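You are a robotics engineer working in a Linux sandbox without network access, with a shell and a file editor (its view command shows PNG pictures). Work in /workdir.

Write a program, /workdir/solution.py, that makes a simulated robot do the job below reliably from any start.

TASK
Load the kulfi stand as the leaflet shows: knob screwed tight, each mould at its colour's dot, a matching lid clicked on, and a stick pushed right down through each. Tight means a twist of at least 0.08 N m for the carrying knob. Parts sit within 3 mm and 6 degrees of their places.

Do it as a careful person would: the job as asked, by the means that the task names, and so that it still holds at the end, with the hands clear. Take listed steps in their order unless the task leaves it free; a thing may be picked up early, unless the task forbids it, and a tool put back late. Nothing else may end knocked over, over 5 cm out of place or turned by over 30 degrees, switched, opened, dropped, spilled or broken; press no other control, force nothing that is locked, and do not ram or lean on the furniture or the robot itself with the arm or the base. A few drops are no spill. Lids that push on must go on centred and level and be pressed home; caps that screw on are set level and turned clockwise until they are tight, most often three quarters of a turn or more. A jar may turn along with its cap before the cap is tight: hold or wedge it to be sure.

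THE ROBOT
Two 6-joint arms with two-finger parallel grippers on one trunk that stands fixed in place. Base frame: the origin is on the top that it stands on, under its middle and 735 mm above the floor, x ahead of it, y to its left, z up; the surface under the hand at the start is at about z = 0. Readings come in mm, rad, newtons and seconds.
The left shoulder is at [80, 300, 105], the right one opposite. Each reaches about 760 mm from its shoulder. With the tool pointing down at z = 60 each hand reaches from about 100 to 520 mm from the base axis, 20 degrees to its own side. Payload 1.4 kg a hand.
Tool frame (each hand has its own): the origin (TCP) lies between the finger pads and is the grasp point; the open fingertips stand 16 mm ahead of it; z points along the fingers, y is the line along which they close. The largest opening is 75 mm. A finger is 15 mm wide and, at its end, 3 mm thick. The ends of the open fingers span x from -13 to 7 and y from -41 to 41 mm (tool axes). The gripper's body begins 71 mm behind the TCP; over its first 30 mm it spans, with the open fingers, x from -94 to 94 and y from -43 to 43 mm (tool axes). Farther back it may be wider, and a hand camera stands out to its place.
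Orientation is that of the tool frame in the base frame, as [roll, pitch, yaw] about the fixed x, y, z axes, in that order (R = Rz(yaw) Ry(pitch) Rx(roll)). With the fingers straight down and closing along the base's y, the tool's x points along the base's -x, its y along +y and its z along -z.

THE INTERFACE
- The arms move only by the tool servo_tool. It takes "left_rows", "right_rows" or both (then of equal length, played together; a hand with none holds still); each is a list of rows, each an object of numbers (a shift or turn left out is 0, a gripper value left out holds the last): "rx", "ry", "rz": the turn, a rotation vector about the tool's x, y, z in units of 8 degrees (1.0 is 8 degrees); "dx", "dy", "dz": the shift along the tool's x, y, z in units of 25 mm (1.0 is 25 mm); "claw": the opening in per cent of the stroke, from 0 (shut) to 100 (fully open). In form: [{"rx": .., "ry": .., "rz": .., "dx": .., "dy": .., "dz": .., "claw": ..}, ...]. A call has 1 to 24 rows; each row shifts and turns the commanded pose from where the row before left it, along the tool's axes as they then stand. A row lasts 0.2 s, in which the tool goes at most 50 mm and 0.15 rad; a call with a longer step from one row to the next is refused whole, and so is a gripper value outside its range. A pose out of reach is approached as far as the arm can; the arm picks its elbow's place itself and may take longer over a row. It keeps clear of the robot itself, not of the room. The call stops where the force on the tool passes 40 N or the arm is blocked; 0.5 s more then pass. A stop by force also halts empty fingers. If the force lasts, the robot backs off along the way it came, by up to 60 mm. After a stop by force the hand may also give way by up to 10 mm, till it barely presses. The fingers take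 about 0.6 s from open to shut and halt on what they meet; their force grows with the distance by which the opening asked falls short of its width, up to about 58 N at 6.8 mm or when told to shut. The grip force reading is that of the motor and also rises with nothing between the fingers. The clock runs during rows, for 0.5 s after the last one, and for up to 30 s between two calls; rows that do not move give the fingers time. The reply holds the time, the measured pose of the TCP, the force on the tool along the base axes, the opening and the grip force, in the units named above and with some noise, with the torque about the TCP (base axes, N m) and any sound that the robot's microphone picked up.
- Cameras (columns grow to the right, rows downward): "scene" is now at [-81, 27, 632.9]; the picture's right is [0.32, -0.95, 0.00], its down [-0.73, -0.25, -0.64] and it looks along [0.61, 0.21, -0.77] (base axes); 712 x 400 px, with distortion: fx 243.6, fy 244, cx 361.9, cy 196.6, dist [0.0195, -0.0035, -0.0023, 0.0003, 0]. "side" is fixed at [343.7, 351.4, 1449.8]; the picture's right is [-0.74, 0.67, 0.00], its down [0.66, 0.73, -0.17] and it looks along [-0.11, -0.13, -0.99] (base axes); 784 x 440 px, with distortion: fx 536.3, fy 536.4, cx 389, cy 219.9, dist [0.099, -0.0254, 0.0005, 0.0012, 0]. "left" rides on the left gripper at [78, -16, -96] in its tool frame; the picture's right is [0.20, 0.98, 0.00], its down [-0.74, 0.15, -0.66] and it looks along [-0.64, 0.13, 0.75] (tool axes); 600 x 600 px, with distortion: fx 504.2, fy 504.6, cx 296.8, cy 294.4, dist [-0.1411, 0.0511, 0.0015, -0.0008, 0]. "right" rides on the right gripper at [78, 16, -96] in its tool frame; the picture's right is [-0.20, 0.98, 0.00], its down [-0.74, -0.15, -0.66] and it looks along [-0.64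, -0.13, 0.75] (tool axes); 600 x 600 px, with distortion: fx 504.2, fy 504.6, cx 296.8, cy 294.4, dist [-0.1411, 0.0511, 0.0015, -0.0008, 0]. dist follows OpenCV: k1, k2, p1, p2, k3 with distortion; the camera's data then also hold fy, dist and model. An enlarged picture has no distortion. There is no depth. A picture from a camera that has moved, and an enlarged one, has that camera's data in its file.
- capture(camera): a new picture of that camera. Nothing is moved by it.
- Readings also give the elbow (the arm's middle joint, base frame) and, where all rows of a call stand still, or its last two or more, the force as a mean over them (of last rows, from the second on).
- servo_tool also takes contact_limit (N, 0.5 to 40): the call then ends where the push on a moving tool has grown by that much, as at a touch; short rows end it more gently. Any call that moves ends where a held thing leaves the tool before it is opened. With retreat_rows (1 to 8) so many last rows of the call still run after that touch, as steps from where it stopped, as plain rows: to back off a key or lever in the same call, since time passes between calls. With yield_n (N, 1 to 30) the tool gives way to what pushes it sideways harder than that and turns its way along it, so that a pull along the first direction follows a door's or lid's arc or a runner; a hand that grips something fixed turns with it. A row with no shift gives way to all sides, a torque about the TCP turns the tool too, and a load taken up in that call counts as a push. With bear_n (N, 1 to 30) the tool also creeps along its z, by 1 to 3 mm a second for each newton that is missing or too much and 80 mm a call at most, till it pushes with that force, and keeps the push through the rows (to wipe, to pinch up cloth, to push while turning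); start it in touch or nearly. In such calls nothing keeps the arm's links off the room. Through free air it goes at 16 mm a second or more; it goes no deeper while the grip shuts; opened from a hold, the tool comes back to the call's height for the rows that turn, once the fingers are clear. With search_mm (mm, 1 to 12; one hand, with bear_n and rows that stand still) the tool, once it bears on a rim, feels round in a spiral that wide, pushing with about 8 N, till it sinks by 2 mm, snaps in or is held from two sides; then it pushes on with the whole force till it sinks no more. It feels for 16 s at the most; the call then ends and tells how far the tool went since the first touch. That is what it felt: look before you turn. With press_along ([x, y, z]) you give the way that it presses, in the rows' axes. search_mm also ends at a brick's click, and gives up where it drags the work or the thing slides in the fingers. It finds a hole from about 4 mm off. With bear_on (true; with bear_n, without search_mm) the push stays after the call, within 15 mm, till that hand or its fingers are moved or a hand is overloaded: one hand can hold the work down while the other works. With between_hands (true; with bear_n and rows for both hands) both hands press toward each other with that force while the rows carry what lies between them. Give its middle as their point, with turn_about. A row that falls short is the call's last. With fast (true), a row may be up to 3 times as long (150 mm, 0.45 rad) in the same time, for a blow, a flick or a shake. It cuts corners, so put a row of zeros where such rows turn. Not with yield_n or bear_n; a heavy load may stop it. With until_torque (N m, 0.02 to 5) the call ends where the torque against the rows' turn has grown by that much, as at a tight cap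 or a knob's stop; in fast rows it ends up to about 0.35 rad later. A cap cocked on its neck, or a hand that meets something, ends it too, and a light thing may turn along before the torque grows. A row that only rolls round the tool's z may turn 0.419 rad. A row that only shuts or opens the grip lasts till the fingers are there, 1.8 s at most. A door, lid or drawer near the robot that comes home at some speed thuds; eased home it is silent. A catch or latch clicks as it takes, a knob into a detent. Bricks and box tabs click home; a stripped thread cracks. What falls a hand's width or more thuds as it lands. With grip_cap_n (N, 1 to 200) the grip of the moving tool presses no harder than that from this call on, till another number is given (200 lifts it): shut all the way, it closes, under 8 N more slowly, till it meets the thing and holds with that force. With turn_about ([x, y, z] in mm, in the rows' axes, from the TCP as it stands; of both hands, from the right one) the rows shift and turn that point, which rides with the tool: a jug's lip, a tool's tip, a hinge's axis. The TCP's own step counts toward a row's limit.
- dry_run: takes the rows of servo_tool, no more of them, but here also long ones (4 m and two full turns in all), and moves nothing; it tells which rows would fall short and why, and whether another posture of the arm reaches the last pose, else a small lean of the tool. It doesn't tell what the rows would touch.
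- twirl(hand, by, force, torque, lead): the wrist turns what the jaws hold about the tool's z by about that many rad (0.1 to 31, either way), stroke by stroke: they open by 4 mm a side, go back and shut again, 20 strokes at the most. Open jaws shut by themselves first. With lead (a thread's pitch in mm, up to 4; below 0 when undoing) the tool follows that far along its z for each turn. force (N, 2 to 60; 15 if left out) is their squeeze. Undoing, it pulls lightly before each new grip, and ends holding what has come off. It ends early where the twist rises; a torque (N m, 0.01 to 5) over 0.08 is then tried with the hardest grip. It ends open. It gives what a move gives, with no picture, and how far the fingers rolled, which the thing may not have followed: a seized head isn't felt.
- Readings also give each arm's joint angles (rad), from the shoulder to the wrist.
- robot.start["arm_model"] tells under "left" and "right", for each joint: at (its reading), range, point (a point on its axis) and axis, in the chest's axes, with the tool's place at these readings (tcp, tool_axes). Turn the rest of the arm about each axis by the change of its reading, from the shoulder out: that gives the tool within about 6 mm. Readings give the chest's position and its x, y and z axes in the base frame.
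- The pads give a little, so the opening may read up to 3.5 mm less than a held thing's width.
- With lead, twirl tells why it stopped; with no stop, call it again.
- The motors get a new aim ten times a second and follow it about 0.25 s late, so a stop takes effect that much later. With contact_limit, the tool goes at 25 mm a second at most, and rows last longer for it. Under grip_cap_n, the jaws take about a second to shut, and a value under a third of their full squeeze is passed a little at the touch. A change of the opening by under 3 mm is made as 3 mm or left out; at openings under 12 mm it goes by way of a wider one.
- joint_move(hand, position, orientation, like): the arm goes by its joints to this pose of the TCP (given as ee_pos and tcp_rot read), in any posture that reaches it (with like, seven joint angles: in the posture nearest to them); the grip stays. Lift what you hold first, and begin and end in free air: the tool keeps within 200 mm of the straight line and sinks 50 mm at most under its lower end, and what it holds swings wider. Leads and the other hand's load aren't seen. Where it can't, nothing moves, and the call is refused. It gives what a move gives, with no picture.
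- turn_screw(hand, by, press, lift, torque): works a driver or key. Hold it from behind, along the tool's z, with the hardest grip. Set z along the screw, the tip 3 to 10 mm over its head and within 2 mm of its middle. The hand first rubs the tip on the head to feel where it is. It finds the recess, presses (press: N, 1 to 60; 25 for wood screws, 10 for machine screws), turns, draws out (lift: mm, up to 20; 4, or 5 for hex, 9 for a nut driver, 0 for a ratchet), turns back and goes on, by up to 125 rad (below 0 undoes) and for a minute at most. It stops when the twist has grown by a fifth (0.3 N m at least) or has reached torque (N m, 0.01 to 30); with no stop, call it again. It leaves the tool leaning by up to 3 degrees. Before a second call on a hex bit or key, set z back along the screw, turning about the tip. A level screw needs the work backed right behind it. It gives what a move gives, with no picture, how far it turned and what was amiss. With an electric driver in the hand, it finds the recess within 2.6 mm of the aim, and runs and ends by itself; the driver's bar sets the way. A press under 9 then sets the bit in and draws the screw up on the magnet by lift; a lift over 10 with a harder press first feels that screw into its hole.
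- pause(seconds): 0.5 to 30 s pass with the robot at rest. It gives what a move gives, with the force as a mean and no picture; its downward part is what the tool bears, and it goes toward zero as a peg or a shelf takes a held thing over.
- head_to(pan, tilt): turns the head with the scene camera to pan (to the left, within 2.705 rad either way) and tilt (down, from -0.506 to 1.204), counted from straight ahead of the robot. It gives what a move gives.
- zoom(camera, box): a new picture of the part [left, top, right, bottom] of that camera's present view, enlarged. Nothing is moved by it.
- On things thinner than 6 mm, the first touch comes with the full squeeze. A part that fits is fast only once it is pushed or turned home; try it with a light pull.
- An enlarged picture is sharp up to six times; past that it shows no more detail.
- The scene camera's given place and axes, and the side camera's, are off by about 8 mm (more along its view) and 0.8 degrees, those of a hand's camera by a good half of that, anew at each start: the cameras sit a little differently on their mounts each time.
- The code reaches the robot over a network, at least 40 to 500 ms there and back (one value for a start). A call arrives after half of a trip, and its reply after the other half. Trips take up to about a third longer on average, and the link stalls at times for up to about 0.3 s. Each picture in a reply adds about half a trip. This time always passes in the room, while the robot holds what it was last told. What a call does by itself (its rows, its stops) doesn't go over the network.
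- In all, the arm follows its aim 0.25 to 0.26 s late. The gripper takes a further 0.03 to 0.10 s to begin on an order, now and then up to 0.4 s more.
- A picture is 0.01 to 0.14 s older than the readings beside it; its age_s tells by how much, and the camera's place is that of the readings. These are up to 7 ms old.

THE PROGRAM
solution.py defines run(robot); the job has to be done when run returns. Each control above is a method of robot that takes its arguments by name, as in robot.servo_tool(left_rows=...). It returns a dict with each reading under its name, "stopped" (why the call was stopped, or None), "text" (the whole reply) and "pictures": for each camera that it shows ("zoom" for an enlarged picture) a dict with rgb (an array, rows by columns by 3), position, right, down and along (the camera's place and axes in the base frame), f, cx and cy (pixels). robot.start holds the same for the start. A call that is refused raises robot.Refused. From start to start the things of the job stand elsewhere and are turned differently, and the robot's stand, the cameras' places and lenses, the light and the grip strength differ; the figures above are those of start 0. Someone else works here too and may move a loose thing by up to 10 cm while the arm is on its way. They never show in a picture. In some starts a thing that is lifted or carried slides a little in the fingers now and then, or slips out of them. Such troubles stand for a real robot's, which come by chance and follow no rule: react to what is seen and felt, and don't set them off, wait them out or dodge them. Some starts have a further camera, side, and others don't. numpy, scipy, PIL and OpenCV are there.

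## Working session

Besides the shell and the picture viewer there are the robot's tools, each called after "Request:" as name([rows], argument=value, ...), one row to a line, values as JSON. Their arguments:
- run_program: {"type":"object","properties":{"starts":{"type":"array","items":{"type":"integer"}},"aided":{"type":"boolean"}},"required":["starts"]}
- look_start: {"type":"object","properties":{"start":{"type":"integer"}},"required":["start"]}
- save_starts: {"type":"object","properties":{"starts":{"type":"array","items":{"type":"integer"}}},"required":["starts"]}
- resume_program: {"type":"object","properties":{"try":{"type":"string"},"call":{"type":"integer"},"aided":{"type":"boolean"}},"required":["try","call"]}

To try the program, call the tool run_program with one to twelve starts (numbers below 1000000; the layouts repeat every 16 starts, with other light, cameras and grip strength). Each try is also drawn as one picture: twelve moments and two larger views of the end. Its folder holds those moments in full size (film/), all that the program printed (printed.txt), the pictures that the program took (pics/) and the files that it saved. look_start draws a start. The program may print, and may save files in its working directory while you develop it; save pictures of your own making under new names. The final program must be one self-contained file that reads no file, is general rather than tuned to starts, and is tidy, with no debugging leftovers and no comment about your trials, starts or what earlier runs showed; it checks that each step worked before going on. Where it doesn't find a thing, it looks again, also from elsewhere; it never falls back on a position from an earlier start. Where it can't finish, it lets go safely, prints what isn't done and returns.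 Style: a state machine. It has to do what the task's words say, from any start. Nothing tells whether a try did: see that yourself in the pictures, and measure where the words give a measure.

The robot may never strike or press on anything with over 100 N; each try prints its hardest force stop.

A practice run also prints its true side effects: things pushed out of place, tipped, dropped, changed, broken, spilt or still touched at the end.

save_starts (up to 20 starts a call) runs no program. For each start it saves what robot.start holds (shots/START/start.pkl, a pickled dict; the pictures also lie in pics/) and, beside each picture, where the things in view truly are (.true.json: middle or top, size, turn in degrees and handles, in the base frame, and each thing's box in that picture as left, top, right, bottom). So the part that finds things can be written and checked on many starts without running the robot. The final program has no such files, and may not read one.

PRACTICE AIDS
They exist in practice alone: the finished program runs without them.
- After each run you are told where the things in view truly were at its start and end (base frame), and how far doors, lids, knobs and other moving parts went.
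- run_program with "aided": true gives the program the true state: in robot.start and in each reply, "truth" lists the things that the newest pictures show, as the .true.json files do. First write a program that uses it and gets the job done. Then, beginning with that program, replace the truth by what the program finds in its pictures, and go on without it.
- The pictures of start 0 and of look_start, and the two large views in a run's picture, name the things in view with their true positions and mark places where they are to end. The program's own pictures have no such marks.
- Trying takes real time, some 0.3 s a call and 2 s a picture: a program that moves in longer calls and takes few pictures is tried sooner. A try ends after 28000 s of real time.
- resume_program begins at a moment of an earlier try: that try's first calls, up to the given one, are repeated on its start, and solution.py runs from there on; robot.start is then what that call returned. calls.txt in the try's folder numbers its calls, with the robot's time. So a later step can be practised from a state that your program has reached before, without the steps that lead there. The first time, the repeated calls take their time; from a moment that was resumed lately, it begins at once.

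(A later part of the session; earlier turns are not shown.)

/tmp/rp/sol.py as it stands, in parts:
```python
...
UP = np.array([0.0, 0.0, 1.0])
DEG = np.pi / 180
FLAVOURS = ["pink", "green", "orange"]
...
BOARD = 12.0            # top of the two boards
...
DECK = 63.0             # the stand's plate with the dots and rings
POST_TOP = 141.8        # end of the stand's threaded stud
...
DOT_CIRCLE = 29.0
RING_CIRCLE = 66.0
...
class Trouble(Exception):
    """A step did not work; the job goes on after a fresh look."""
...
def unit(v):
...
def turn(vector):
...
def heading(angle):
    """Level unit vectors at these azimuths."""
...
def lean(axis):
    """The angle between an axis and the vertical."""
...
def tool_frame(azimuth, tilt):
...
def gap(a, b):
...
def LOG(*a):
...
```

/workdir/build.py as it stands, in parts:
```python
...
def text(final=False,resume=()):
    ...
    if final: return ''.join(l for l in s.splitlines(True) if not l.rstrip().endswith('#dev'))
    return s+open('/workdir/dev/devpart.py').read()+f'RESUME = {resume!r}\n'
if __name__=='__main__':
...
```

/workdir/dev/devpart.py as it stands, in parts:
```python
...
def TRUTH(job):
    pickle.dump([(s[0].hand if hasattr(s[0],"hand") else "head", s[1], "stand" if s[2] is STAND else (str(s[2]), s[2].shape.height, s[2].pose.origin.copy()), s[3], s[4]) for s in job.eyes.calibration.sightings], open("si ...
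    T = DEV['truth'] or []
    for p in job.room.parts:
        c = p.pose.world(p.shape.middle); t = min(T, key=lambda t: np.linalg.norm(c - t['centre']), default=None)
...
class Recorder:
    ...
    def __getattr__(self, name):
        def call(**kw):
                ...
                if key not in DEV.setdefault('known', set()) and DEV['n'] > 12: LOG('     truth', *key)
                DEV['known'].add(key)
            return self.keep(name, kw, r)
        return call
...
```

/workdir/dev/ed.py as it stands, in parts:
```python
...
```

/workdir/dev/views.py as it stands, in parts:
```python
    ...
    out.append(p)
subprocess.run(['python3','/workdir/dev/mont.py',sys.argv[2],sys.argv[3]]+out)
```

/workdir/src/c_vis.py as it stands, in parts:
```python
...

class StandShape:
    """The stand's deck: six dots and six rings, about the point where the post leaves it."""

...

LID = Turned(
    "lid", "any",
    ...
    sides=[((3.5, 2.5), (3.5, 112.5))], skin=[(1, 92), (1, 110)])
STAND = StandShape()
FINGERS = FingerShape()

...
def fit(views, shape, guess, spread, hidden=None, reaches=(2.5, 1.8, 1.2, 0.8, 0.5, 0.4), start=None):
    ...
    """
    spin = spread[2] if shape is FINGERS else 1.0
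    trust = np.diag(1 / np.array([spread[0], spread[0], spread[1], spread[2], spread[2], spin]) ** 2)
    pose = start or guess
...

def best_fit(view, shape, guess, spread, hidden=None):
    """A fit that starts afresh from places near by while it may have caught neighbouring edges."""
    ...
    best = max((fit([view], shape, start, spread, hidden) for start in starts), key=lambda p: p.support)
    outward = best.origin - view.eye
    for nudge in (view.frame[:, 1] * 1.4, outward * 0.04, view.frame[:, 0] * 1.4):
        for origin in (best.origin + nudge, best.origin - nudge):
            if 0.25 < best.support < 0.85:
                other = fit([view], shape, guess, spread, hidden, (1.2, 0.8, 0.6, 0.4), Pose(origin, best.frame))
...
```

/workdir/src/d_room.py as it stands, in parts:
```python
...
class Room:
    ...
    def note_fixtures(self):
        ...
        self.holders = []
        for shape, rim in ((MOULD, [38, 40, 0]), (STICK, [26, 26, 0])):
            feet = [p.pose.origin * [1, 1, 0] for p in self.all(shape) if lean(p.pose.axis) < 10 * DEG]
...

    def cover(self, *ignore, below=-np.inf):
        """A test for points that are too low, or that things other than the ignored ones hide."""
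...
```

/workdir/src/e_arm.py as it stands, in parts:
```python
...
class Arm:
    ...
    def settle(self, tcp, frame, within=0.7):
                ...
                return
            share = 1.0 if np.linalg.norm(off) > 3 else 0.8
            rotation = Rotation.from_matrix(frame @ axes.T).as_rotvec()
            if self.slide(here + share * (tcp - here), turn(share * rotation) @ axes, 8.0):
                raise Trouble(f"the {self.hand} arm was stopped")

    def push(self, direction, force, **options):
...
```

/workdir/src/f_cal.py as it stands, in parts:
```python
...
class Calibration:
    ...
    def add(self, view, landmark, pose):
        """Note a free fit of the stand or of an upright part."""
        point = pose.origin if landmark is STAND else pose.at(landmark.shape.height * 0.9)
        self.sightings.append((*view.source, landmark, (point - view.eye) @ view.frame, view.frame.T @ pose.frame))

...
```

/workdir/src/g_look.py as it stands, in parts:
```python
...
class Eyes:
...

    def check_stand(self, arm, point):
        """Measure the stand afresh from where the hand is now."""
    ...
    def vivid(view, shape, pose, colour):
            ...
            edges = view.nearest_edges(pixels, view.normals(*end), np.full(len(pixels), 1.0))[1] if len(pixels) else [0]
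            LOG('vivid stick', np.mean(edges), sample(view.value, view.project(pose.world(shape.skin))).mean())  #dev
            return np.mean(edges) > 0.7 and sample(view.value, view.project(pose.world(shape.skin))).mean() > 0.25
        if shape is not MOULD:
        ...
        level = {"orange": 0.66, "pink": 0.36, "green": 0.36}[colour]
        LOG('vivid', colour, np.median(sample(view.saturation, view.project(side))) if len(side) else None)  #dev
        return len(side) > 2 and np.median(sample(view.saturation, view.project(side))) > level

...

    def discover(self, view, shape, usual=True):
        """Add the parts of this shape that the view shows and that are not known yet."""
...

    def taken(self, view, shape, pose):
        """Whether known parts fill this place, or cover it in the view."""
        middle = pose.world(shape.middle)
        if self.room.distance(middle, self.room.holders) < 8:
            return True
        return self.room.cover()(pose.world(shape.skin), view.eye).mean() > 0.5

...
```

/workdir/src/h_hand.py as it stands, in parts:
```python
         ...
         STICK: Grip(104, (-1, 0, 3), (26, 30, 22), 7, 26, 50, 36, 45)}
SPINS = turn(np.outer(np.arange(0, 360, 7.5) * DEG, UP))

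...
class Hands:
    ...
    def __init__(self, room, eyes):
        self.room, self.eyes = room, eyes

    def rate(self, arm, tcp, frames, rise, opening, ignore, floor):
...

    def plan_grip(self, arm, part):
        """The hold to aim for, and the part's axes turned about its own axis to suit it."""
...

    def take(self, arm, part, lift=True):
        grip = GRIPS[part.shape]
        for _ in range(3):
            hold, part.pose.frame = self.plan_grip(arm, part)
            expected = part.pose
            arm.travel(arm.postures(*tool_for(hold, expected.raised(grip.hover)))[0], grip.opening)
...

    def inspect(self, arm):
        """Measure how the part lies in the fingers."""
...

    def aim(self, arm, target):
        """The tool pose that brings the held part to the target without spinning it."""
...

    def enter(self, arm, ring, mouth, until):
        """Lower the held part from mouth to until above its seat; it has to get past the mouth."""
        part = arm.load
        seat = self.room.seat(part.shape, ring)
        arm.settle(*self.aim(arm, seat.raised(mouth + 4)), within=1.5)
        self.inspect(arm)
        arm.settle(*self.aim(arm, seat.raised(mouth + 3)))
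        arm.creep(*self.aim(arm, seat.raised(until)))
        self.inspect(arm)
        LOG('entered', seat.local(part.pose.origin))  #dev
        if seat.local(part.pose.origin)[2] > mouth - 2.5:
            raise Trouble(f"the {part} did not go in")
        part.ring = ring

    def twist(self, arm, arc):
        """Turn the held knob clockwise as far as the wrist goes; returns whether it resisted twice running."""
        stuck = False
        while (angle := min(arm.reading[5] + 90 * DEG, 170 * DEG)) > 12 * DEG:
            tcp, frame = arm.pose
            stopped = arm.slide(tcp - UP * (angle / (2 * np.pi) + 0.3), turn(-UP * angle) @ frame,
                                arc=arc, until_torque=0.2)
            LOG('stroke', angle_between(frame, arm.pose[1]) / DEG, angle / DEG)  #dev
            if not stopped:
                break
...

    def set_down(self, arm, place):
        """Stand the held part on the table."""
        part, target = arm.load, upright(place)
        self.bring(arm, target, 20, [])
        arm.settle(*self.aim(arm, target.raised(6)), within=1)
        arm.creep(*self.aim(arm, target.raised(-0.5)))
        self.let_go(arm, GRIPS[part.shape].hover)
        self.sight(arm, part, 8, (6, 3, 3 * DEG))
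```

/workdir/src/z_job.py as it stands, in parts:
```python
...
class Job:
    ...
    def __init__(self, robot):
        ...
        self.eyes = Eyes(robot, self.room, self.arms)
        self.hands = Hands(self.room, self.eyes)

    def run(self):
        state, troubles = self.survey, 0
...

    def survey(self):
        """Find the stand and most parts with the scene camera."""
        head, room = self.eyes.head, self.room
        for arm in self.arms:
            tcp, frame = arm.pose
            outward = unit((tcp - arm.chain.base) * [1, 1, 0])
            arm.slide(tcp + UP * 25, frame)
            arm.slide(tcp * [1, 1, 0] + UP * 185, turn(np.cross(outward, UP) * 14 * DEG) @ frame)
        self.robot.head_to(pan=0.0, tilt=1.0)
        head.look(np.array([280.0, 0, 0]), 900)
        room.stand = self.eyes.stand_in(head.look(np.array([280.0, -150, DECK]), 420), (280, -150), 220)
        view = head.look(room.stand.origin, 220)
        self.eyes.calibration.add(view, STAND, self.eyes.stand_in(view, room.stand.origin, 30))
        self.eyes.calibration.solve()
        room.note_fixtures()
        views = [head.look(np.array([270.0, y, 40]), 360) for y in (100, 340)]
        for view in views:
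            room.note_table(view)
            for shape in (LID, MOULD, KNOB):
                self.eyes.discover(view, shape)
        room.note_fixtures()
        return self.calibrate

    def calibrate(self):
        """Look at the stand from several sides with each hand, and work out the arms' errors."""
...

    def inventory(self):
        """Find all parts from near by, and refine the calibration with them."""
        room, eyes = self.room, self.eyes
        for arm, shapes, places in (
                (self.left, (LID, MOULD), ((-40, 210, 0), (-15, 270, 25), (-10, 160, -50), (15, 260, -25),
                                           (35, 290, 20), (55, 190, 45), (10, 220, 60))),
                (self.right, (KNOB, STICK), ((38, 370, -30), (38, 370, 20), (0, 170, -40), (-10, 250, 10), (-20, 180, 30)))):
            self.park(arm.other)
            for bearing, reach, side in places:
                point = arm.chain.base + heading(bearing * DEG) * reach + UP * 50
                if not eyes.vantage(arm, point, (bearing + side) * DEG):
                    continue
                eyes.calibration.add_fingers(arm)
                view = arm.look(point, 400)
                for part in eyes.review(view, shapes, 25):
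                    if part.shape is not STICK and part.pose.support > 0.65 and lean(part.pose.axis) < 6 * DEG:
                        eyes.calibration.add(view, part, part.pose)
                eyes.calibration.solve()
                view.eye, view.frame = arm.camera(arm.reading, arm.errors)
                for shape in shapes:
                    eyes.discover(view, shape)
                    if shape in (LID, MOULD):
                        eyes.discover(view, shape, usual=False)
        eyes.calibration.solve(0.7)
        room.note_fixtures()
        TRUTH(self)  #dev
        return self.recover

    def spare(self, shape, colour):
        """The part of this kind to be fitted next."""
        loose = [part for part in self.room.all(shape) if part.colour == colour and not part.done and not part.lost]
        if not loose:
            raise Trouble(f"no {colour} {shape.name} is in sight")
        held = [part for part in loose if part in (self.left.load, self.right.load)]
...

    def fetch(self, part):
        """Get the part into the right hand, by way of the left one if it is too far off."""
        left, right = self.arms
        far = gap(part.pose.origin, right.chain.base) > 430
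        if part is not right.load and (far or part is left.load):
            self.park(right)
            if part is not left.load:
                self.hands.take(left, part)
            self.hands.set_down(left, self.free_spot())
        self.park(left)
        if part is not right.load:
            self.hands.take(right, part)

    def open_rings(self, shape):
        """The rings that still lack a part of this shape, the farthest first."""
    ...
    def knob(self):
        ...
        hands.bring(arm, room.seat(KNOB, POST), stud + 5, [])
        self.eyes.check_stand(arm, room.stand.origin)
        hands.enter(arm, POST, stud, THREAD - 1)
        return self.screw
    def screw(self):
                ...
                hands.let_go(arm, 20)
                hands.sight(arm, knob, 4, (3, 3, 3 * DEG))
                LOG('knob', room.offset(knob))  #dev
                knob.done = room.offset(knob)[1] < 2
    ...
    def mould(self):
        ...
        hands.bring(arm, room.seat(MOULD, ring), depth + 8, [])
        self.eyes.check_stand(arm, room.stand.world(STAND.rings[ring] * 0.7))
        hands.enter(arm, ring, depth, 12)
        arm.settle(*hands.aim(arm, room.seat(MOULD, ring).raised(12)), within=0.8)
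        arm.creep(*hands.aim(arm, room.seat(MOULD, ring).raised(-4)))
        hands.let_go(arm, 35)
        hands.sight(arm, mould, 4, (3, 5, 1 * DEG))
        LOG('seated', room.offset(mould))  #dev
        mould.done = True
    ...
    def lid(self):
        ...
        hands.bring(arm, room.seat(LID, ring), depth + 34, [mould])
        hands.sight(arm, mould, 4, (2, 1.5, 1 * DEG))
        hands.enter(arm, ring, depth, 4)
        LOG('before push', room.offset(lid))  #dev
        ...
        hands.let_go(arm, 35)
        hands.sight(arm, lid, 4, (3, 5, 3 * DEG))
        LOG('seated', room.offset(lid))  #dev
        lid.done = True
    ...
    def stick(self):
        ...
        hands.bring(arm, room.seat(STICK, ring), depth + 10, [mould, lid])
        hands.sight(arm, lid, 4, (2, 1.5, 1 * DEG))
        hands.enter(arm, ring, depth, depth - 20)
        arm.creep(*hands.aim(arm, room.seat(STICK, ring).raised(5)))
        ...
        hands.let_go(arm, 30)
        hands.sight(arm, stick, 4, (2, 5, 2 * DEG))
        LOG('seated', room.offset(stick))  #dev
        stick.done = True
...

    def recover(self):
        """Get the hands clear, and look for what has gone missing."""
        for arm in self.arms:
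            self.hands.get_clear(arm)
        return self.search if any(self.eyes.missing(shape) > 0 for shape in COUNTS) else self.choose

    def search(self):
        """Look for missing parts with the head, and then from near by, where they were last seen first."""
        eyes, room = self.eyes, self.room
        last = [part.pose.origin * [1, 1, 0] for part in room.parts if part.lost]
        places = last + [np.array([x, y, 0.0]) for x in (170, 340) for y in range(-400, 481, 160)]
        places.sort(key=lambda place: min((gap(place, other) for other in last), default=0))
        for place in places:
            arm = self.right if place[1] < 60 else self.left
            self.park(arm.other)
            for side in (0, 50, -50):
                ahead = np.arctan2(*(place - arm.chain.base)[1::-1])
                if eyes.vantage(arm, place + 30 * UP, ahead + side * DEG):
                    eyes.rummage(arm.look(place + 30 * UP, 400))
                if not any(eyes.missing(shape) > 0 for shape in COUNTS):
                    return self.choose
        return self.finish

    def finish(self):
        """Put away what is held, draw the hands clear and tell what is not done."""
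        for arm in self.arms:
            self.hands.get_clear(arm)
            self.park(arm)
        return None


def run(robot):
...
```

View /tmp/a.png

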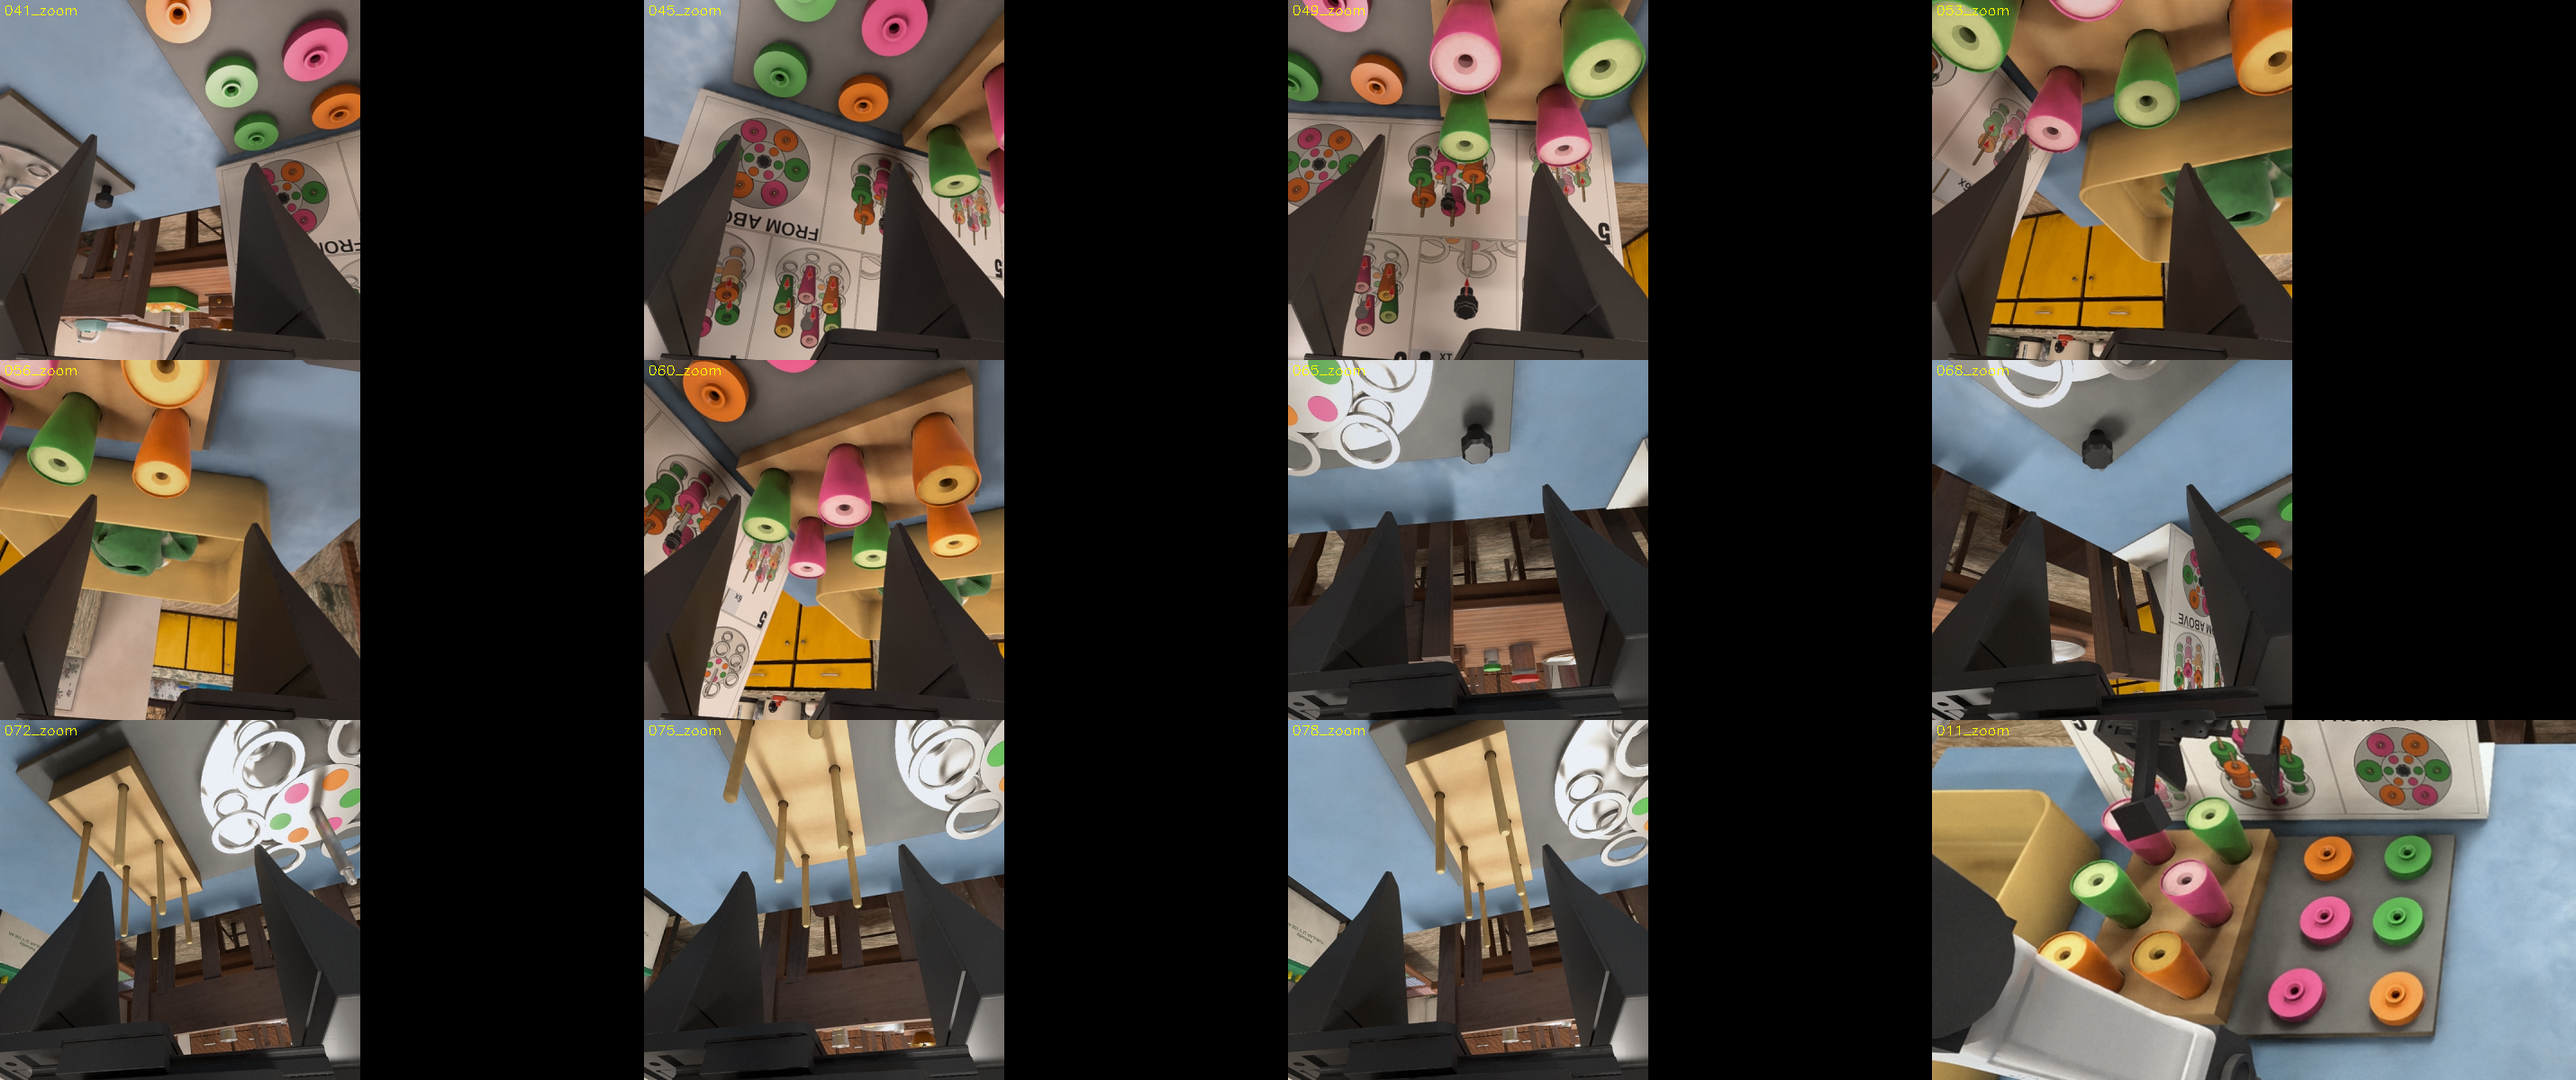

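```bash
cd /workdir
cat > /tmp/e.py <<'E'
import sys; sys.path.insert(0,'/workdir/dev')
from ed import *
between('src/c_vis.py','class StandShape:','LID = Turned(','''class Lines:
    """A shape whose outline is the same from all sides."""

    name = "lines"  #dev
    spins = (0.0,)

    def __init__(self, lines, middle=(0, 0, 0)):
        self.points, self.tangents = (np.vstack(part) for part in zip(*lines))
        self.middle = np.array(middle, float)

    def outline(self, eye):
        return self.points, self.tangents


class Stand(Lines):
    """The stand's deck: six dots and six rings, about the point where the post leaves it."""

    COLOURS = FLAVOURS * 2

    def __init__(self):
        spokes = heading(np.arange(6) * np.pi / 3)
        self.dots, self.rings = spokes * DOT_CIRCLE, spokes * RING_CIRCLE
        circles = [circle(9.45, 0, 36, dot) for dot in self.dots]
        circles += [circle(r, -0.5, 30, ring) for ring in self.rings for r in (19.3, 25.5)]
        super().__init__(circles + [circle(41.8, 0, 36), circle(93.7, -45, 48), circle(1.8, POST_TOP - DECK, 12)])


class Fingers(Lines):
    """The silhouettes of the wide open fingertips, in the tool frame."""

    EDGES = [((-4, 0, 16), (4.8, 0, 16)), ((-6.2, 0, 14.8), (-22, 0, -4.2)), ((6, 3, 13.5), (6, 6.6, -9)),
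             ((6, 1.1, 15.7), (6, 2.3, 15.7))]

    def __init__(self):
        lines = [np.linspace(a, b, 14) + [0, 37.45, 0] for a, b in self.EDGES]
        lines += [line * [1, -1, 1] for line in lines]
        super().__init__([(line, unit(np.gradient(line, axis=0))) for line in lines])


''')
ed('src/c_vis.py','''STAND = StandShape()
FINGERS = FingerShape()''','''STAND = Stand()
FINGERS = Fingers()''',
'''    spin = spread[2] if shape is FINGERS else 1.0
''','''    spin = spread[2] if isinstance(shape, Lines) else 1.0
''')
ed('src/d_room.py','(STICK, [26, 26, 0])','(STICK, [42, 26, 0])')
between('src/g_look.py','    def check_stand(self','    def cover(self','''    def register(self, arm, point):
        """Measure the stand with all that is fitted in it from where the hand is now; returns the view.

        The joints have some play, so only what one picture shows is exactly placed against each other.
        """
        room, view = self.room, arm.look(point, 170)
        lines = [visible_outline(view, STAND, room.stand, room.cover(STAND))]
        lines += [visible_outline(view, part.shape, part.pose, room.cover(part)) for part in room.parts if part.done]
        whole = Lines(lines, point)
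        moved = best_fit(view, whole, upright((0, 0, 0)), (2.5, 1.5, 0.05 * DEG), enough=0.6)
        SHOW(view, [(whole, moved)], 'register', None, upright((0, 0, 0)))  #dev
        if moved.support < 0.35:
            raise Trouble("the stand is not as it was")
        room.stand = carried(room.stand, moved.origin, moved.frame)
        for part in room.parts:
            if part.done:
                part.pose = carried(part.pose, moved.origin, moved.frame)
        return view

''')
ed('src/c_vis.py','''def best_fit(view, shape, guess, spread, hidden=None):''','''def best_fit(view, shape, guess, spread, hidden=None, enough=0.85):''',
'''    outward = best.origin - view.eye
''','''    outward = best.world(shape.middle) - view.eye
''','''0.25 < best.support < 0.85:''','''0.25 < best.support < enough:''')
between('src/g_look.py','    def discover(self','    def taken(self','''    def overview(self):
        """Pictures of the whole table from the head."""
        return [self.head.look(np.array([270.0, y, 40]), 360) for y in (-330, -110, 110, 340)]

    def leads(self, views, shape, usual):
        """The likeliest poses of unknown parts of a shape, each with the view that shows it best."""
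        cells = np.stack(np.meshgrid(np.arange(40, 500, 2.5), np.arange(-520, 620, 2.5), [0.0]), -1).reshape(-1, 3)
        cells, leads = cells[self.room.fence(cells) > -5], []
        for frame, height in resting_ways(shape, usual):
            places = cells + UP * height - frame @ shape.middle
            hidden = self.cover(shape, Pose(UP * height - frame @ shape.middle, frame))
            scores = np.zeros((len(views), len(places)))
            for score, view in zip(scores, views):
                shown = view.covers(places + frame @ shape.middle * 1.8, 8)
                score[shown] = scan(view, shape, frame, places[shown], hidden) if shown.any() else 0
            total = np.sort(scores, 0)[-3:].clip(0).sum(0) * (scores.max(0) > 0.26)
            for _ in range(16 if usual else 5):
                best = total.argmax()
                if total[best] > 0:
                    leads.append((total[best], Pose(places[best], frame), views[scores[:, best].argmax()]))
                    total[np.linalg.norm(places - places[best], axis=1) < 9 + shape.radius / 2] = 0
        return [lead[1:] for lead in sorted(leads, key=lambda lead: -lead[0])[:40]]

    def bears_out(self, view, shape, pose, colour):
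        """Whether the view shows such a part at this pose."""
        hidden = self.cover(shape, pose)
        if len(visible_outline(view, shape, pose, hidden)[0]) < 0.45 * len(shape.outline(pose.local(view.eye))[0]):
            return False
        found = best_fit(view, shape, pose, (1.5, 1.5, 1 * DEG), hidden, enough=0.65)
        return (found.support > 0.62 and np.linalg.norm(found.world(shape.middle) - pose.world(shape.middle)) < 6
                and self.colour(view, shape, found) == colour and self.vivid(view, shape, found, colour))

    def discover(self, views, shape, usual, others=(), needed=2):
        """Add unknown parts that are borne out from enough places; returns where others may lie."""
        hints = []
        for guess, view in self.leads(views, shape, usual) if self.missing(shape) > 0 else ():
            if self.missing(shape) <= 0 or self.taken(view, shape, guess):
                continue
            hidden = self.cover(shape, guess)
            spread = (2, 1.5, 1.5 * DEG) if shape is STICK and usual else (8, 6, (2 if usual else 12) * DEG)
            pose = best_fit(view, shape, guess, spread, hidden)
            colour = self.colour(view, shape, pose)
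            if pose.support < 0.55 or not colour or self.taken(view, shape, pose):
                continue
            witnesses = [other for other in (*views, *others) if self.bears_out(other, shape, pose, colour)]
            count = len({tuple(np.round(other.eye / 20)) for other in witnesses})
            SHOW(view, [(shape, pose)], f'discover {shape.name} {colour} {count}', hidden, guess)  #dev
            if count >= needed:
                self.admit(shape, colour, fit(witnesses, shape, pose, spread, hidden, (1.8, 1.2, 0.8, 0.6)))
            elif count:
                hints.append((shape, pose.world(shape.middle)))
        return hints

    def census(self, views, others=()):
        """Add the missing parts that the views show, however they rest; returns places worth a look."""
        hints = [hint for usual in (True, False) for shape in COUNTS
                 for hint in self.discover(views, shape, usual, others)]
        return [place for shape, place in hints if self.missing(shape) > 0]

    def complete(self):
        return all(self.missing(shape) <= 0 for shape in COUNTS)

''')
ed('src/g_look.py',
'''            LOG('vivid stick', np.mean(edges), sample(view.value, view.project(pose.world(shape.skin))).mean())  #dev
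''','',
'''        LOG('vivid', colour, np.median(sample(view.saturation, view.project(side))) if len(side) else None)  #dev
''','',
'''        middle = pose.world(shape.middle)
        if self.room.distance(middle, self.room.holders) < 8:
            return True
''','''        core = np.array([pose.at(shape.height * share) for share in (0.2, 0.5, 0.8)])
        if self.room.distance(core, self.room.holders).min() < min(shape.radius - 1, 8):
            return True
''')
between('src/z_job.py','    def survey(self)','    def calibrate(self)','''    def survey(self):
        """Find the stand and most parts with the scene camera."""
        eyes, head, room = self.eyes, self.eyes.head, self.room
        for arm in self.arms:
            tcp, frame = arm.pose
            outward = unit((tcp - arm.chain.base) * [1, 1, 0])
            arm.slide(tcp + UP * 25, frame)
            arm.slide(tcp * [1, 1, 0] + UP * 185, turn(np.cross(outward, UP) * 14 * DEG) @ frame)
        self.robot.head_to(pan=0.0, tilt=1.0)
        head.look(np.array([280.0, 0, 0]), 900)
        room.stand = eyes.stand_in(head.look(np.array([280.0, -150, DECK]), 420), (280, -150), 220)
        view = head.look(room.stand.origin, 220)
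        eyes.calibration.add(view, STAND, eyes.stand_in(view, room.stand.origin, 30))
        eyes.calibration.solve()
        room.note_fixtures()
        for arm in self.arms:
            self.park(arm)
        self.album = eyes.overview()
        for shape in (LID, MOULD, KNOB):
            eyes.discover(self.album, shape, usual=True, needed=1)
        room.note_fixtures()
        return self.calibrate

''')
between('src/z_job.py','    def inventory(self)','    def spare(self','''    def inventory(self):
        """Look at all parts from near by, and refine the calibration with them."""
        room, eyes = self.room, self.eyes
        seen = [(view, part, pose) for view in self.album for part in room.parts
                if eyes.in_sight(view, part) and (pose := eyes.measure(view, part, 10, eyes.resting(part, 10)))]
        for view, part, pose in seen:
            eyes.calibration.add(view, part, pose)
        near = []
        for arm, shapes, places in (
                (self.left, (LID, MOULD), ((-40, 210, 0), (-15, 270, 25), (-10, 160, -50), (15, 260, -25),
                                           (35, 290, 20), (55, 190, 45), (10, 220, 60))),
                (self.right, (KNOB,), ((38, 370, -30), (38, 370, 20), (-10, 190, -45), (-10, 250, 10), (-15, 200, 50)))):
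            self.park(arm.other)
            for bearing, reach, side in places:
                point = arm.chain.base + heading(bearing * DEG) * reach + UP * 50
                if eyes.vantage(arm, point, (bearing + side) * DEG):
                    eyes.calibration.add_fingers(arm)
                    near.append(arm.look(point, 400))
                    for part in eyes.review(near[-1], shapes, 25):
                        eyes.calibration.add(near[-1], part, part.pose)
                    eyes.calibration.solve()
        eyes.calibration.solve(0.7)
        for view in self.album + near:
            camera, state = view.source
            view.eye, view.frame = camera.camera(state, camera.errors)
        for view in self.album:
            room.note_table(view)
        self.hints = eyes.census(near + self.album)
        room.note_fixtures()
        TRUTH(self)  #dev
        return self.choose if eyes.complete() else self.search

''')
between('src/z_job.py','    def fetch(self','    def open_rings(','''    def fetch(self, part):
        """Get the part into the right hand, held from above; a far or lying one is set down on the way."""
        for _ in range(5):
            arm = next((arm for arm in self.arms if arm.load is part), None)
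            if arm is None:
                arm = self.right if gap(part.pose.origin, self.right.chain.base) < 430 else self.left
                self.park(arm.other)
                self.hands.take(arm, part)
            if arm is self.right and lean(-arm.hold.axis) < (65 if part.shape is STICK else 38) * DEG:
                return
            self.hands.set_down(arm, self.free_spot())
        raise Trouble(f"the {part} does not stay upright")

''')
between('src/z_job.py','    def recover(self','    def finish(','''    def recover(self):
        """Get the hands clear, and look for what has gone missing."""
        for arm in self.arms:
            self.hands.get_clear(arm)
        return self.choose if self.eyes.complete() else self.search

    def search(self):
        """Look for missing parts with the head, and then from near by, at the likeliest places first."""
        eyes, room = self.eyes, self.room
        for arm in self.arms:
            self.park(arm)
        overview = eyes.overview()
        last = [part.pose.world(part.shape.middle) * [1, 1, 0] + 30 * UP for part in room.parts if part.lost]
        tour = [np.array([x, y, 30.0]) for x in (150, 320) for y in range(-400, 481, 160)]
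        tour.sort(key=lambda place: min((gap(place, other) for other in last), default=-place[1]))
        places, visited = eyes.census(overview)[:2] + self.hints[:2] + last + tour, []
        self.hints = []
        while places and not eyes.complete():
            place = places.pop(0)
            if all(gap(place, other) > 35 for other in visited):
                visited.append(place)
                arm = self.right if place[1] < 60 else self.left
                self.park(arm.other)
                ahead = np.arctan2(*(place - arm.chain.base)[1::-1])
                views = [arm.look(place, 300) for side in (-45, 0, 45) if eyes.vantage(arm, place, ahead + side * DEG)]
                places[:0] = eyes.census(views, overview)[:1] if views else []
        if not any(part.done for part in room.parts):
            room.note_fixtures()
        return self.choose if eyes.complete() else self.finish

''')
ed('src/z_job.py',
'''        self.hands = Hands(self.room, self.eyes)
''','''        self.hands = Hands(self.room, self.eyes)
        self.album, self.hints = [], []
''',
'''        self.eyes.check_stand(arm, room.stand.origin)
''','',
'''        self.eyes.check_stand(arm, room.stand.world(STAND.rings[ring] * 0.7))
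''','',
'''        hands.let_go(arm, 35)
        hands.sight(arm, mould, 4, (3, 5, 1 * DEG))
''','''        hands.let_go(arm, 35)
        hands.sight_fitted(arm, mould)
''',
'''        hands.sight(arm, mould, 4, (2, 1.5, 1 * DEG))
''','''        hands.sight_fitted(arm, mould)
''',
'''        hands.sight(arm, lid, 4, (3, 5, 3 * DEG))
''','''        hands.sight_fitted(arm, lid)
''',
'''        hands.sight(arm, lid, 4, (2, 1.5, 1 * DEG))
''','''        hands.sight_fitted(arm, lid)
''',
'''        hands.sight(arm, stick, 4, (2, 5, 2 * DEG))
''','''        hands.sight_fitted(arm, stick)
''',
'''                hands.sight(arm, knob, 4, (3, 3, 3 * DEG))
''','''                hands.sight_fitted(arm, knob)
''')
between('src/h_hand.py','    def plan_grip(self','    def take(self','''    def plan_grip(self, arm, part, pose):
        """The cost of taking the part from a pose, the hold to aim for, and the part's axes spun to suit it."""
        grip, plans = GRIPS[part.shape], []
        point = pose.at(grip.height)
        floor = 0.0 if point[2] < 24 and pose.world(part.shape.hull)[:, 2].min() < BOARD / 2 else BOARD
        pad, tilts = grip.pad, dict(zip(grip.tilts, range(0, 99, 8)))
        if lean(pose.axis) > 50 * DEG:
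            pad, tilts = (0, 0, max(grip.pad[2], 19 - part.shape.radius)), LYING_TILTS
        for tilt, penalty in tilts.items():
            axes = tool_frame(0, tilt * DEG).T
            hold = Pose(pad - axes[:, 2] * grip.height, axes)
            frames = pose.frame @ SPINS @ axes.T
            tcp = point - frames @ pad
            cost = self.rate(arm, tcp, frames, grip.hover, grip.opening, [part], floor) + penalty
            cost += 200 * np.abs(frames[:, 2, 1]) + 40 * (arm.sight(tcp, frames, point, [part]) < 2)
            if floor == 0:
                tips = tcp[:, None] + np.array([[0, 1, 0], [0, -1, 0]]) * (grip.opening / 2 + 2) @ frames.mT
                cost += 6 * (10 - self.room.elbow_room(tips).min(1).clip(0, 10))
            plans.append((cost.min(), hold, pose.frame @ SPINS[cost.argmin()]))
        return min(plans, key=lambda plan: plan[0])

    def sight(self, arm, part, radius, spread, view=None):
        """Measure a part afresh with the hand camera."""
        shape = part.shape
        view = view or arm.look(part.pose.world(shape.middle), 2 * max(shape.radius, shape.height / 2.4) + 2 * radius + 25)
        pose = self.eyes.measure(view, part, radius, spread)
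        if pose is None:
            part.lost, part.done, part.ring = True, False, None
            raise Trouble(f"the {part} is not where it was")
        part.pose = aligned(pose, part.pose.frame)

    def sight_fitted(self, arm, part):
        """Measure a part in the stand against the stand."""
        view = self.eyes.register(arm, part.pose.at(part.shape.height - 12))
        self.sight(arm, part, 4, (2, 1.5, 1 * DEG) if part.done else (3, 4, 2 * DEG), view)

''')
ed('src/h_hand.py',
'''SPINS = turn(''','''# A lying part is taken aslant, so that it can be stood up, or else from above. Tilts and their costs:
LYING_TILTS = {-45: 0, 45: 0, -52: 8, 52: 8, -60: 16, 60: 16, 90: 300, -90: 300, 105: 300, -105: 300, 75: 300, -75: 300}
SPINS = turn(''',
'''            hold, part.pose.frame = self.plan_grip(arm, part)
''','''            cost, hold, part.pose.frame = self.plan_grip(arm, part, part.pose)
            LOG('plan_grip', str(part), 'cost', cost, 'tilt', lean(-hold.axis) / DEG)  #dev
            if cost == np.inf:
                raise Trouble(f"the {arm.hand} hand cannot get at the {part}")
''')
between('src/h_hand.py','    def inspect(self','    def aim(self','''    def inspect(self, arm, view=None):
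        """Measure how the part lies in the fingers; it may have slid or swung in them."""
        part, tool = arm.load, Pose(*arm.pose)
        shape, grip = part.shape, GRIPS[part.shape]
        view = view or arm.look(part.pose.world(shape.middle), 2 * max(shape.radius, shape.height / 2.4) + 40)
        expected, best = part.pose, None
        for sink, swung in ((0, 0), (5, 0), (0, -12), (0, 12), (10, 0), (5, -12), (5, 12), (0, -25), (0, 25)):
            if best is None or best.support < 0.7:
                pivot, rotation = expected.at(grip.height), turn(tool.frame[:, 1] * swung * DEG)
                part.pose = Pose(pivot - UP * sink + rotation @ (expected.origin - pivot), rotation @ expected.frame)
                pose = self.eyes.measure(view, part, 4, (1.0, 2.5, 1.5 * DEG) if shape is STICK else (3, 3, 4 * DEG))
                best = pose if pose and (best is None or pose.support > best.support + 0.05) else best
        part.pose = aligned(best, expected.frame) if best else expected
        if best is None:
            raise Trouble(f"the {part} is not seen in the fingers")
        arm.hold = Pose(tool.local(part.pose.origin), tool.frame.T @ part.pose.frame)
        LOG('hold', arm.hold.at(grip.height), arm.hold.axis / DEG)  #dev

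    def plan_bring(self, arm, target, hover, ignore):
        """The cost of bringing the held part down on a pose, and the posture at hover above it."""
        frames = target.frame @ SPINS @ arm.hold.frame.T
        tcp = target.origin - frames @ arm.hold.origin
        cost = self.rate(arm, tcp, frames, hover, GRIPS[arm.load.shape].width + 12, ignore, 0.0)
        cost += 40 * (arm.sight(tcp + UP * hover, frames, target.origin + UP * hover * 0.7, [STAND, *ignore]) < 2)
        if lean(target.axis) > 50 * DEG:
            cost += 400 * np.abs(frames[:, 2, 1])
        return cost.min(), arm.postures(tcp[cost.argmin()] + UP * hover, frames[cost.argmin()])[0]

    def bring(self, arm, target, hover, ignore):
        """Carry the part to hover above a pose."""
        cost, posture = self.plan_bring(arm, target, hover, ignore)
        LOG('bring', str(arm.load), 'cost', cost)  #dev
        if cost == np.inf:
            raise Trouble(f"the {arm.hand} hand cannot bring the {arm.load} to its place")
        arm.travel(posture)
        self.inspect(arm)

''')
between('src/h_hand.py','    def enter(self','    def twist(self','''    def enter(self, arm, ring, mouth, until):
        """Centre the held part by sight at mouth above its seat, and lower it to until above it."""
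        part, room = arm.load, self.room
        arm.settle(*self.aim(arm, room.seat(part.shape, ring).raised(mouth + 4)), within=2.5)
        for attempt in range(8):
            self.inspect(arm, self.eyes.register(arm, part.pose.at(min(part.shape.height / 2, 25))))
            seat = room.seat(part.shape, ring)
            LOG('centre', seat.local(part.pose.origin), lean(part.pose.axis) / DEG)  #dev
            if gap(seat.at(mouth), part.pose.origin) < 0.7 + 0.1 * attempt:
                break
            arm.nudge(*self.aim(arm, seat.raised(mouth + 3)))
        arm.creep(*self.aim(arm, seat.raised(until)))
        for feel in (False, True):
            if feel:
                arm.push(-seat.axis, 10, search_mm=4)
            self.inspect(arm)
            LOG('entered', seat.local(part.pose.origin))  #dev
            if seat.local(part.pose.origin)[2] < mouth - 3:
                part.ring = ring
                return
        raise Trouble(f"the {part} did not go in")

''')
ed('src/h_hand.py','min(arm.reading[5] + 90 * DEG, 170 * DEG)','min(arm.reading[5] + 100 * DEG, 170 * DEG)')
between('src/h_hand.py','    def set_down(self',None,'''    def set_down(self, arm, place):
        """Stand the held part on the table; where the hold forbids that, lay it down for a better one."""
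        part, shape = arm.load, arm.load.shape
        target = upright(place)
        if lean(-arm.hold.axis) > 68 * DEG or shape is STICK:
            ways = [Pose(place - frame @ shape.middle, frame) for frame, _ in resting_ways(shape, False)]
            ways = [way.raised(-way.world(shape.hull)[:, 2].min()) for way in ways]
            taker = self.right if shape is STICK else arm
            target = min(ways, key=lambda way: self.plan_bring(arm, way, 20, [])[0] + self.plan_grip(taker, part, way)[0])
        self.bring(arm, target, 20, [])
        arm.settle(*self.aim(arm, target.raised(6)), within=1.5)
        arm.creep(*self.aim(arm, target.raised(-0.5)))
        self.let_go(arm, GRIPS[shape].hover)
        self.sight(arm, part, 8, (6, 3, 3 * DEG))


''')
ed('src/h_hand.py','''        self.room, self.eyes = room, eyes
''','''        self.room, self.eyes, self.right = room, eyes, eyes.arms[1]
''')
ed('src/e_arm.py',
'''            share = 1.0 if np.linalg.norm(off) > 3 else 0.8
            rotation = Rotation.from_matrix(frame @ axes.T).as_rotvec()
            if self.slide(here + share * (tcp - here), turn(share * rotation) @ axes, 8.0):
                raise Trouble(f"the {self.hand} arm was stopped")
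''','''            self.nudge(tcp, frame)

    def nudge(self, tcp, frame):
        """One step toward a pose near by; a short step is taken only in part, since it tends to overshoot."""
        here, axes = self.pose
        share = 1.0 if np.linalg.norm(tcp - here) > 3 else 0.8
        rotation = Rotation.from_matrix(frame @ axes.T).as_rotvec()
        if self.slide(here + share * (tcp - here), turn(share * rotation) @ axes, 8.0):
            raise Trouble(f"the {self.hand} arm was stopped")
''')
ed('src/f_cal.py','''        point = pose.origin if landmark is STAND else pose.at(landmark.shape.height * 0.9)
''','''        if landmark is not STAND and (pose.support < 0.65 or lean(pose.axis) > 6 * DEG):
            return
        point = pose.origin if landmark is STAND else pose.at(landmark.shape.height * 0.9)
''')
E
python3 /tmp/e.py && python3 build.py
```

```text
1899 lines
```

```bash
cd /workdir && cat > /tmp/e.py <<'E'
import sys; sys.path.insert(0,'/workdir/dev')
from ed import *
ed('dev/devpart.py',
'''    T = DEV['truth'] or []
''','''    T = list(DEV.get('alltruth', {}).values())
''',
'''                DEV['known'].add(key)
''','''                DEV['known'].add(key); DEV.setdefault('alltruth', {})[key[:2]] = t
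''')
E
python3 /tmp/e.py && python3 build.py; cat > dev/sum.sh <<'E'
#!/bin/bash
# sum.sh RUN [pattern]: key lines of a run's log
for d in /workdir/runs/$1*; do echo "== $d"; grep -E "${2:-TROUBLE|seated|knob \(|push|Trace|Error|END|STATE (search|finish)|click|thud|crack}" $d/log.txt | grep -v truth | cut -c1-${3:-200}; done
E
chmod +x dev/sum.sh
```

```text
1899 lines
```

Request:
run_program(starts=[2,9], aided=true)

```text
start 2: the program ran to its end; ended at 1125 s after 707 calls; force stops 0; side effects: none; picture: runs/016_start2/film.png
truly, at the start (base frame, mm): pista kulfi mould middle [262.0, 442.0, 57.0], turned -90.0 degrees; bamboo stick middle [208.0, -335.0, 70.0], turned -90.0 degrees; mango kulfi mould middle [188.0, 361.0, 57.0], turned -90.0 degrees; bamboo stick middle [278.0, -335.0, 70.0], turned -90.0 degrees; rose kulfi mould middle [337.0, 442.0, 57.0], turned -90.0 degrees; bamboo stick middle [348.0, -335.0, 70.0], turned -90.0 degrees; pista kulfi mould middle [338.0, 362.0, 57.0], turned -90.0 degrees; bamboo stick middle [228.0, -385.0, 70.0], turned -90.0 degrees; mango kulfi mould middle [187.0, 441.0, 57.0], turned -90.0 degrees; bamboo stick middle [298.0, -385.0, 70.0], turned -90.0 degrees; rose kulfi mould middle [263.0, 362.0, 57.0], turned -90.0 degrees; bamboo stick middle [368.0, -385.0, 70.0], turned -90.0 degrees; carrying knob middle [373.0, -70.0, 29.0], turned -90.0 degrees; mould lid middle [264.0, 187.0, 21.0], turned -90.0 degrees; mould lid middle [342.0, 272.0, 21.0], turned -90.0 degrees; mould lid middle [184.0, 271.0, 21.0], turned -90.0 degrees
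truly, at the end (base frame, mm): pista kulfi mould middle [282.0, -255.0, 63.0], turned -176.0 degrees; bamboo stick middle [208.0, -335.0, 70.0], turned -90.0 degrees; mango kulfi mould middle [339.0, -223.0, 63.0], turned 35.0 degrees; bamboo stick middle [278.0, -335.0, 70.0], turned -90.0 degrees; rose kulfi mould middle [224.0, -221.0, 63.0], turned 151.0 degrees; bamboo stick middle [348.0, -335.0, 70.0], turned -90.0 degrees; pista kulfi mould middle [284.0, -123.0, 63.0], turned -168.0 degrees; bamboo stick middle [228.0, -385.0, 70.0], turned -90.0 degrees; mango kulfi mould middle [226.0, -156.0, 63.0], turned 61.0 degrees; bamboo stick middle [298.0, -385.0, 70.0], turned -90.0 degrees; rose kulfi mould middle [340.0, -156.0, 63.0], turned 136.0 degrees; bamboo stick middle [368.0, -385.0, 70.0], turned -90.0 degrees; carrying knob middle [282.0, -189.0, 147.0], turned -105.0 degrees; mould lid middle [284.0, -123.0, 107.0], turned -97.0 degrees; mould lid middle [342.0, 272.0, 21.0], turned -90.0 degrees; mould lid middle [340.0, -156.0, 107.0], turned 135.0 degrees
lid: the green lid is not where it was

start 9: the program ran to its end; ended at 359 s after 127 calls; force stops 0; side effects: none; picture: runs/016_start9/film.png
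truly, at the start (base frame, mm): pista kulfi mould middle [288.0, 455.0, 57.0], turned -90.0 degrees; bamboo stick middle [208.0, -335.0, 70.0], turned -90.0 degrees; mango kulfi mould middle [213.0, 375.0, 57.0], turned -90.0 degrees; bamboo stick middle [278.0, -335.0, 70.0], turned -90.0 degrees; rose kulfi mould middle [363.0, 455.0, 57.0], turned -90.0 degrees; bamboo stick middle [348.0, -335.0, 70.0], turned -90.0 degrees; pista kulfi mould middle [363.0, 375.0, 57.0], turned -90.0 degrees; bamboo stick middle [228.0, -385.0, 70.0], turned -90.0 degrees; mango kulfi mould middle [127.0, 433.0, 16.0], turned 115.0 degrees; bamboo stick middle [298.0, -385.0, 70.0], turned -90.0 degrees; rose kulfi mould middle [288.0, 375.0, 57.0], turned -90.0 degrees; bamboo stick middle [368.0, -385.0, 70.0], turned -90.0 degrees; carrying knob middle [373.0, -70.0, 29.0], turned -90.0 degrees; mould lid middle [288.0, 200.0, 21.0], turned -90.0 degrees; mould lid middle [363.0, 307.0, 21.0], turned 80.0 degrees; mould lid middle [209.0, 285.0, 21.0], turned -90.0 degrees
truly, at the end (base frame, mm): pista kulfi mould middle [288.0, 455.0, 57.0], turned -90.0 degrees; bamboo stick middle [208.0, -335.0, 70.0], turned -90.0 degrees; mango kulfi mould middle [213.0, 375.0, 57.0], turned -90.0 degrees; bamboo stick middle [278.0, -335.0, 70.0], turned -90.0 degrees; rose kulfi mould middle [363.0, 455.0, 57.0], turned -90.0 degrees; bamboo stick middle [348.0, -335.0, 70.0], turned -90.0 degrees; pista kulfi mould middle [363.0, 375.0, 57.0], turned -90.0 degrees; bamboo stick middle [228.0, -385.0, 70.0], turned -90.0 degrees; mango kulfi mould middle [127.0, 433.0, 16.0], turned 115.0 degrees; bamboo stick middle [298.0, -385.0, 70.0], turned -90.0 degrees; rose kulfi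 mould middle [288.0, 375.0, 57.0], turned -90.0 degrees; bamboo stick middle [368.0, -385.0, 70.0], turned -90.0 degrees; carrying knob middle [373.0, -70.0, 29.0], turned -90.0 degrees; mould lid middle [288.0, 200.0, 21.0], turned -90.0 degrees; mould lid middle [363.0, 307.0, 21.0], turned 80.0 degrees; mould lid middle [209.0, 285.0, 21.0], turned -90.0 degrees
```

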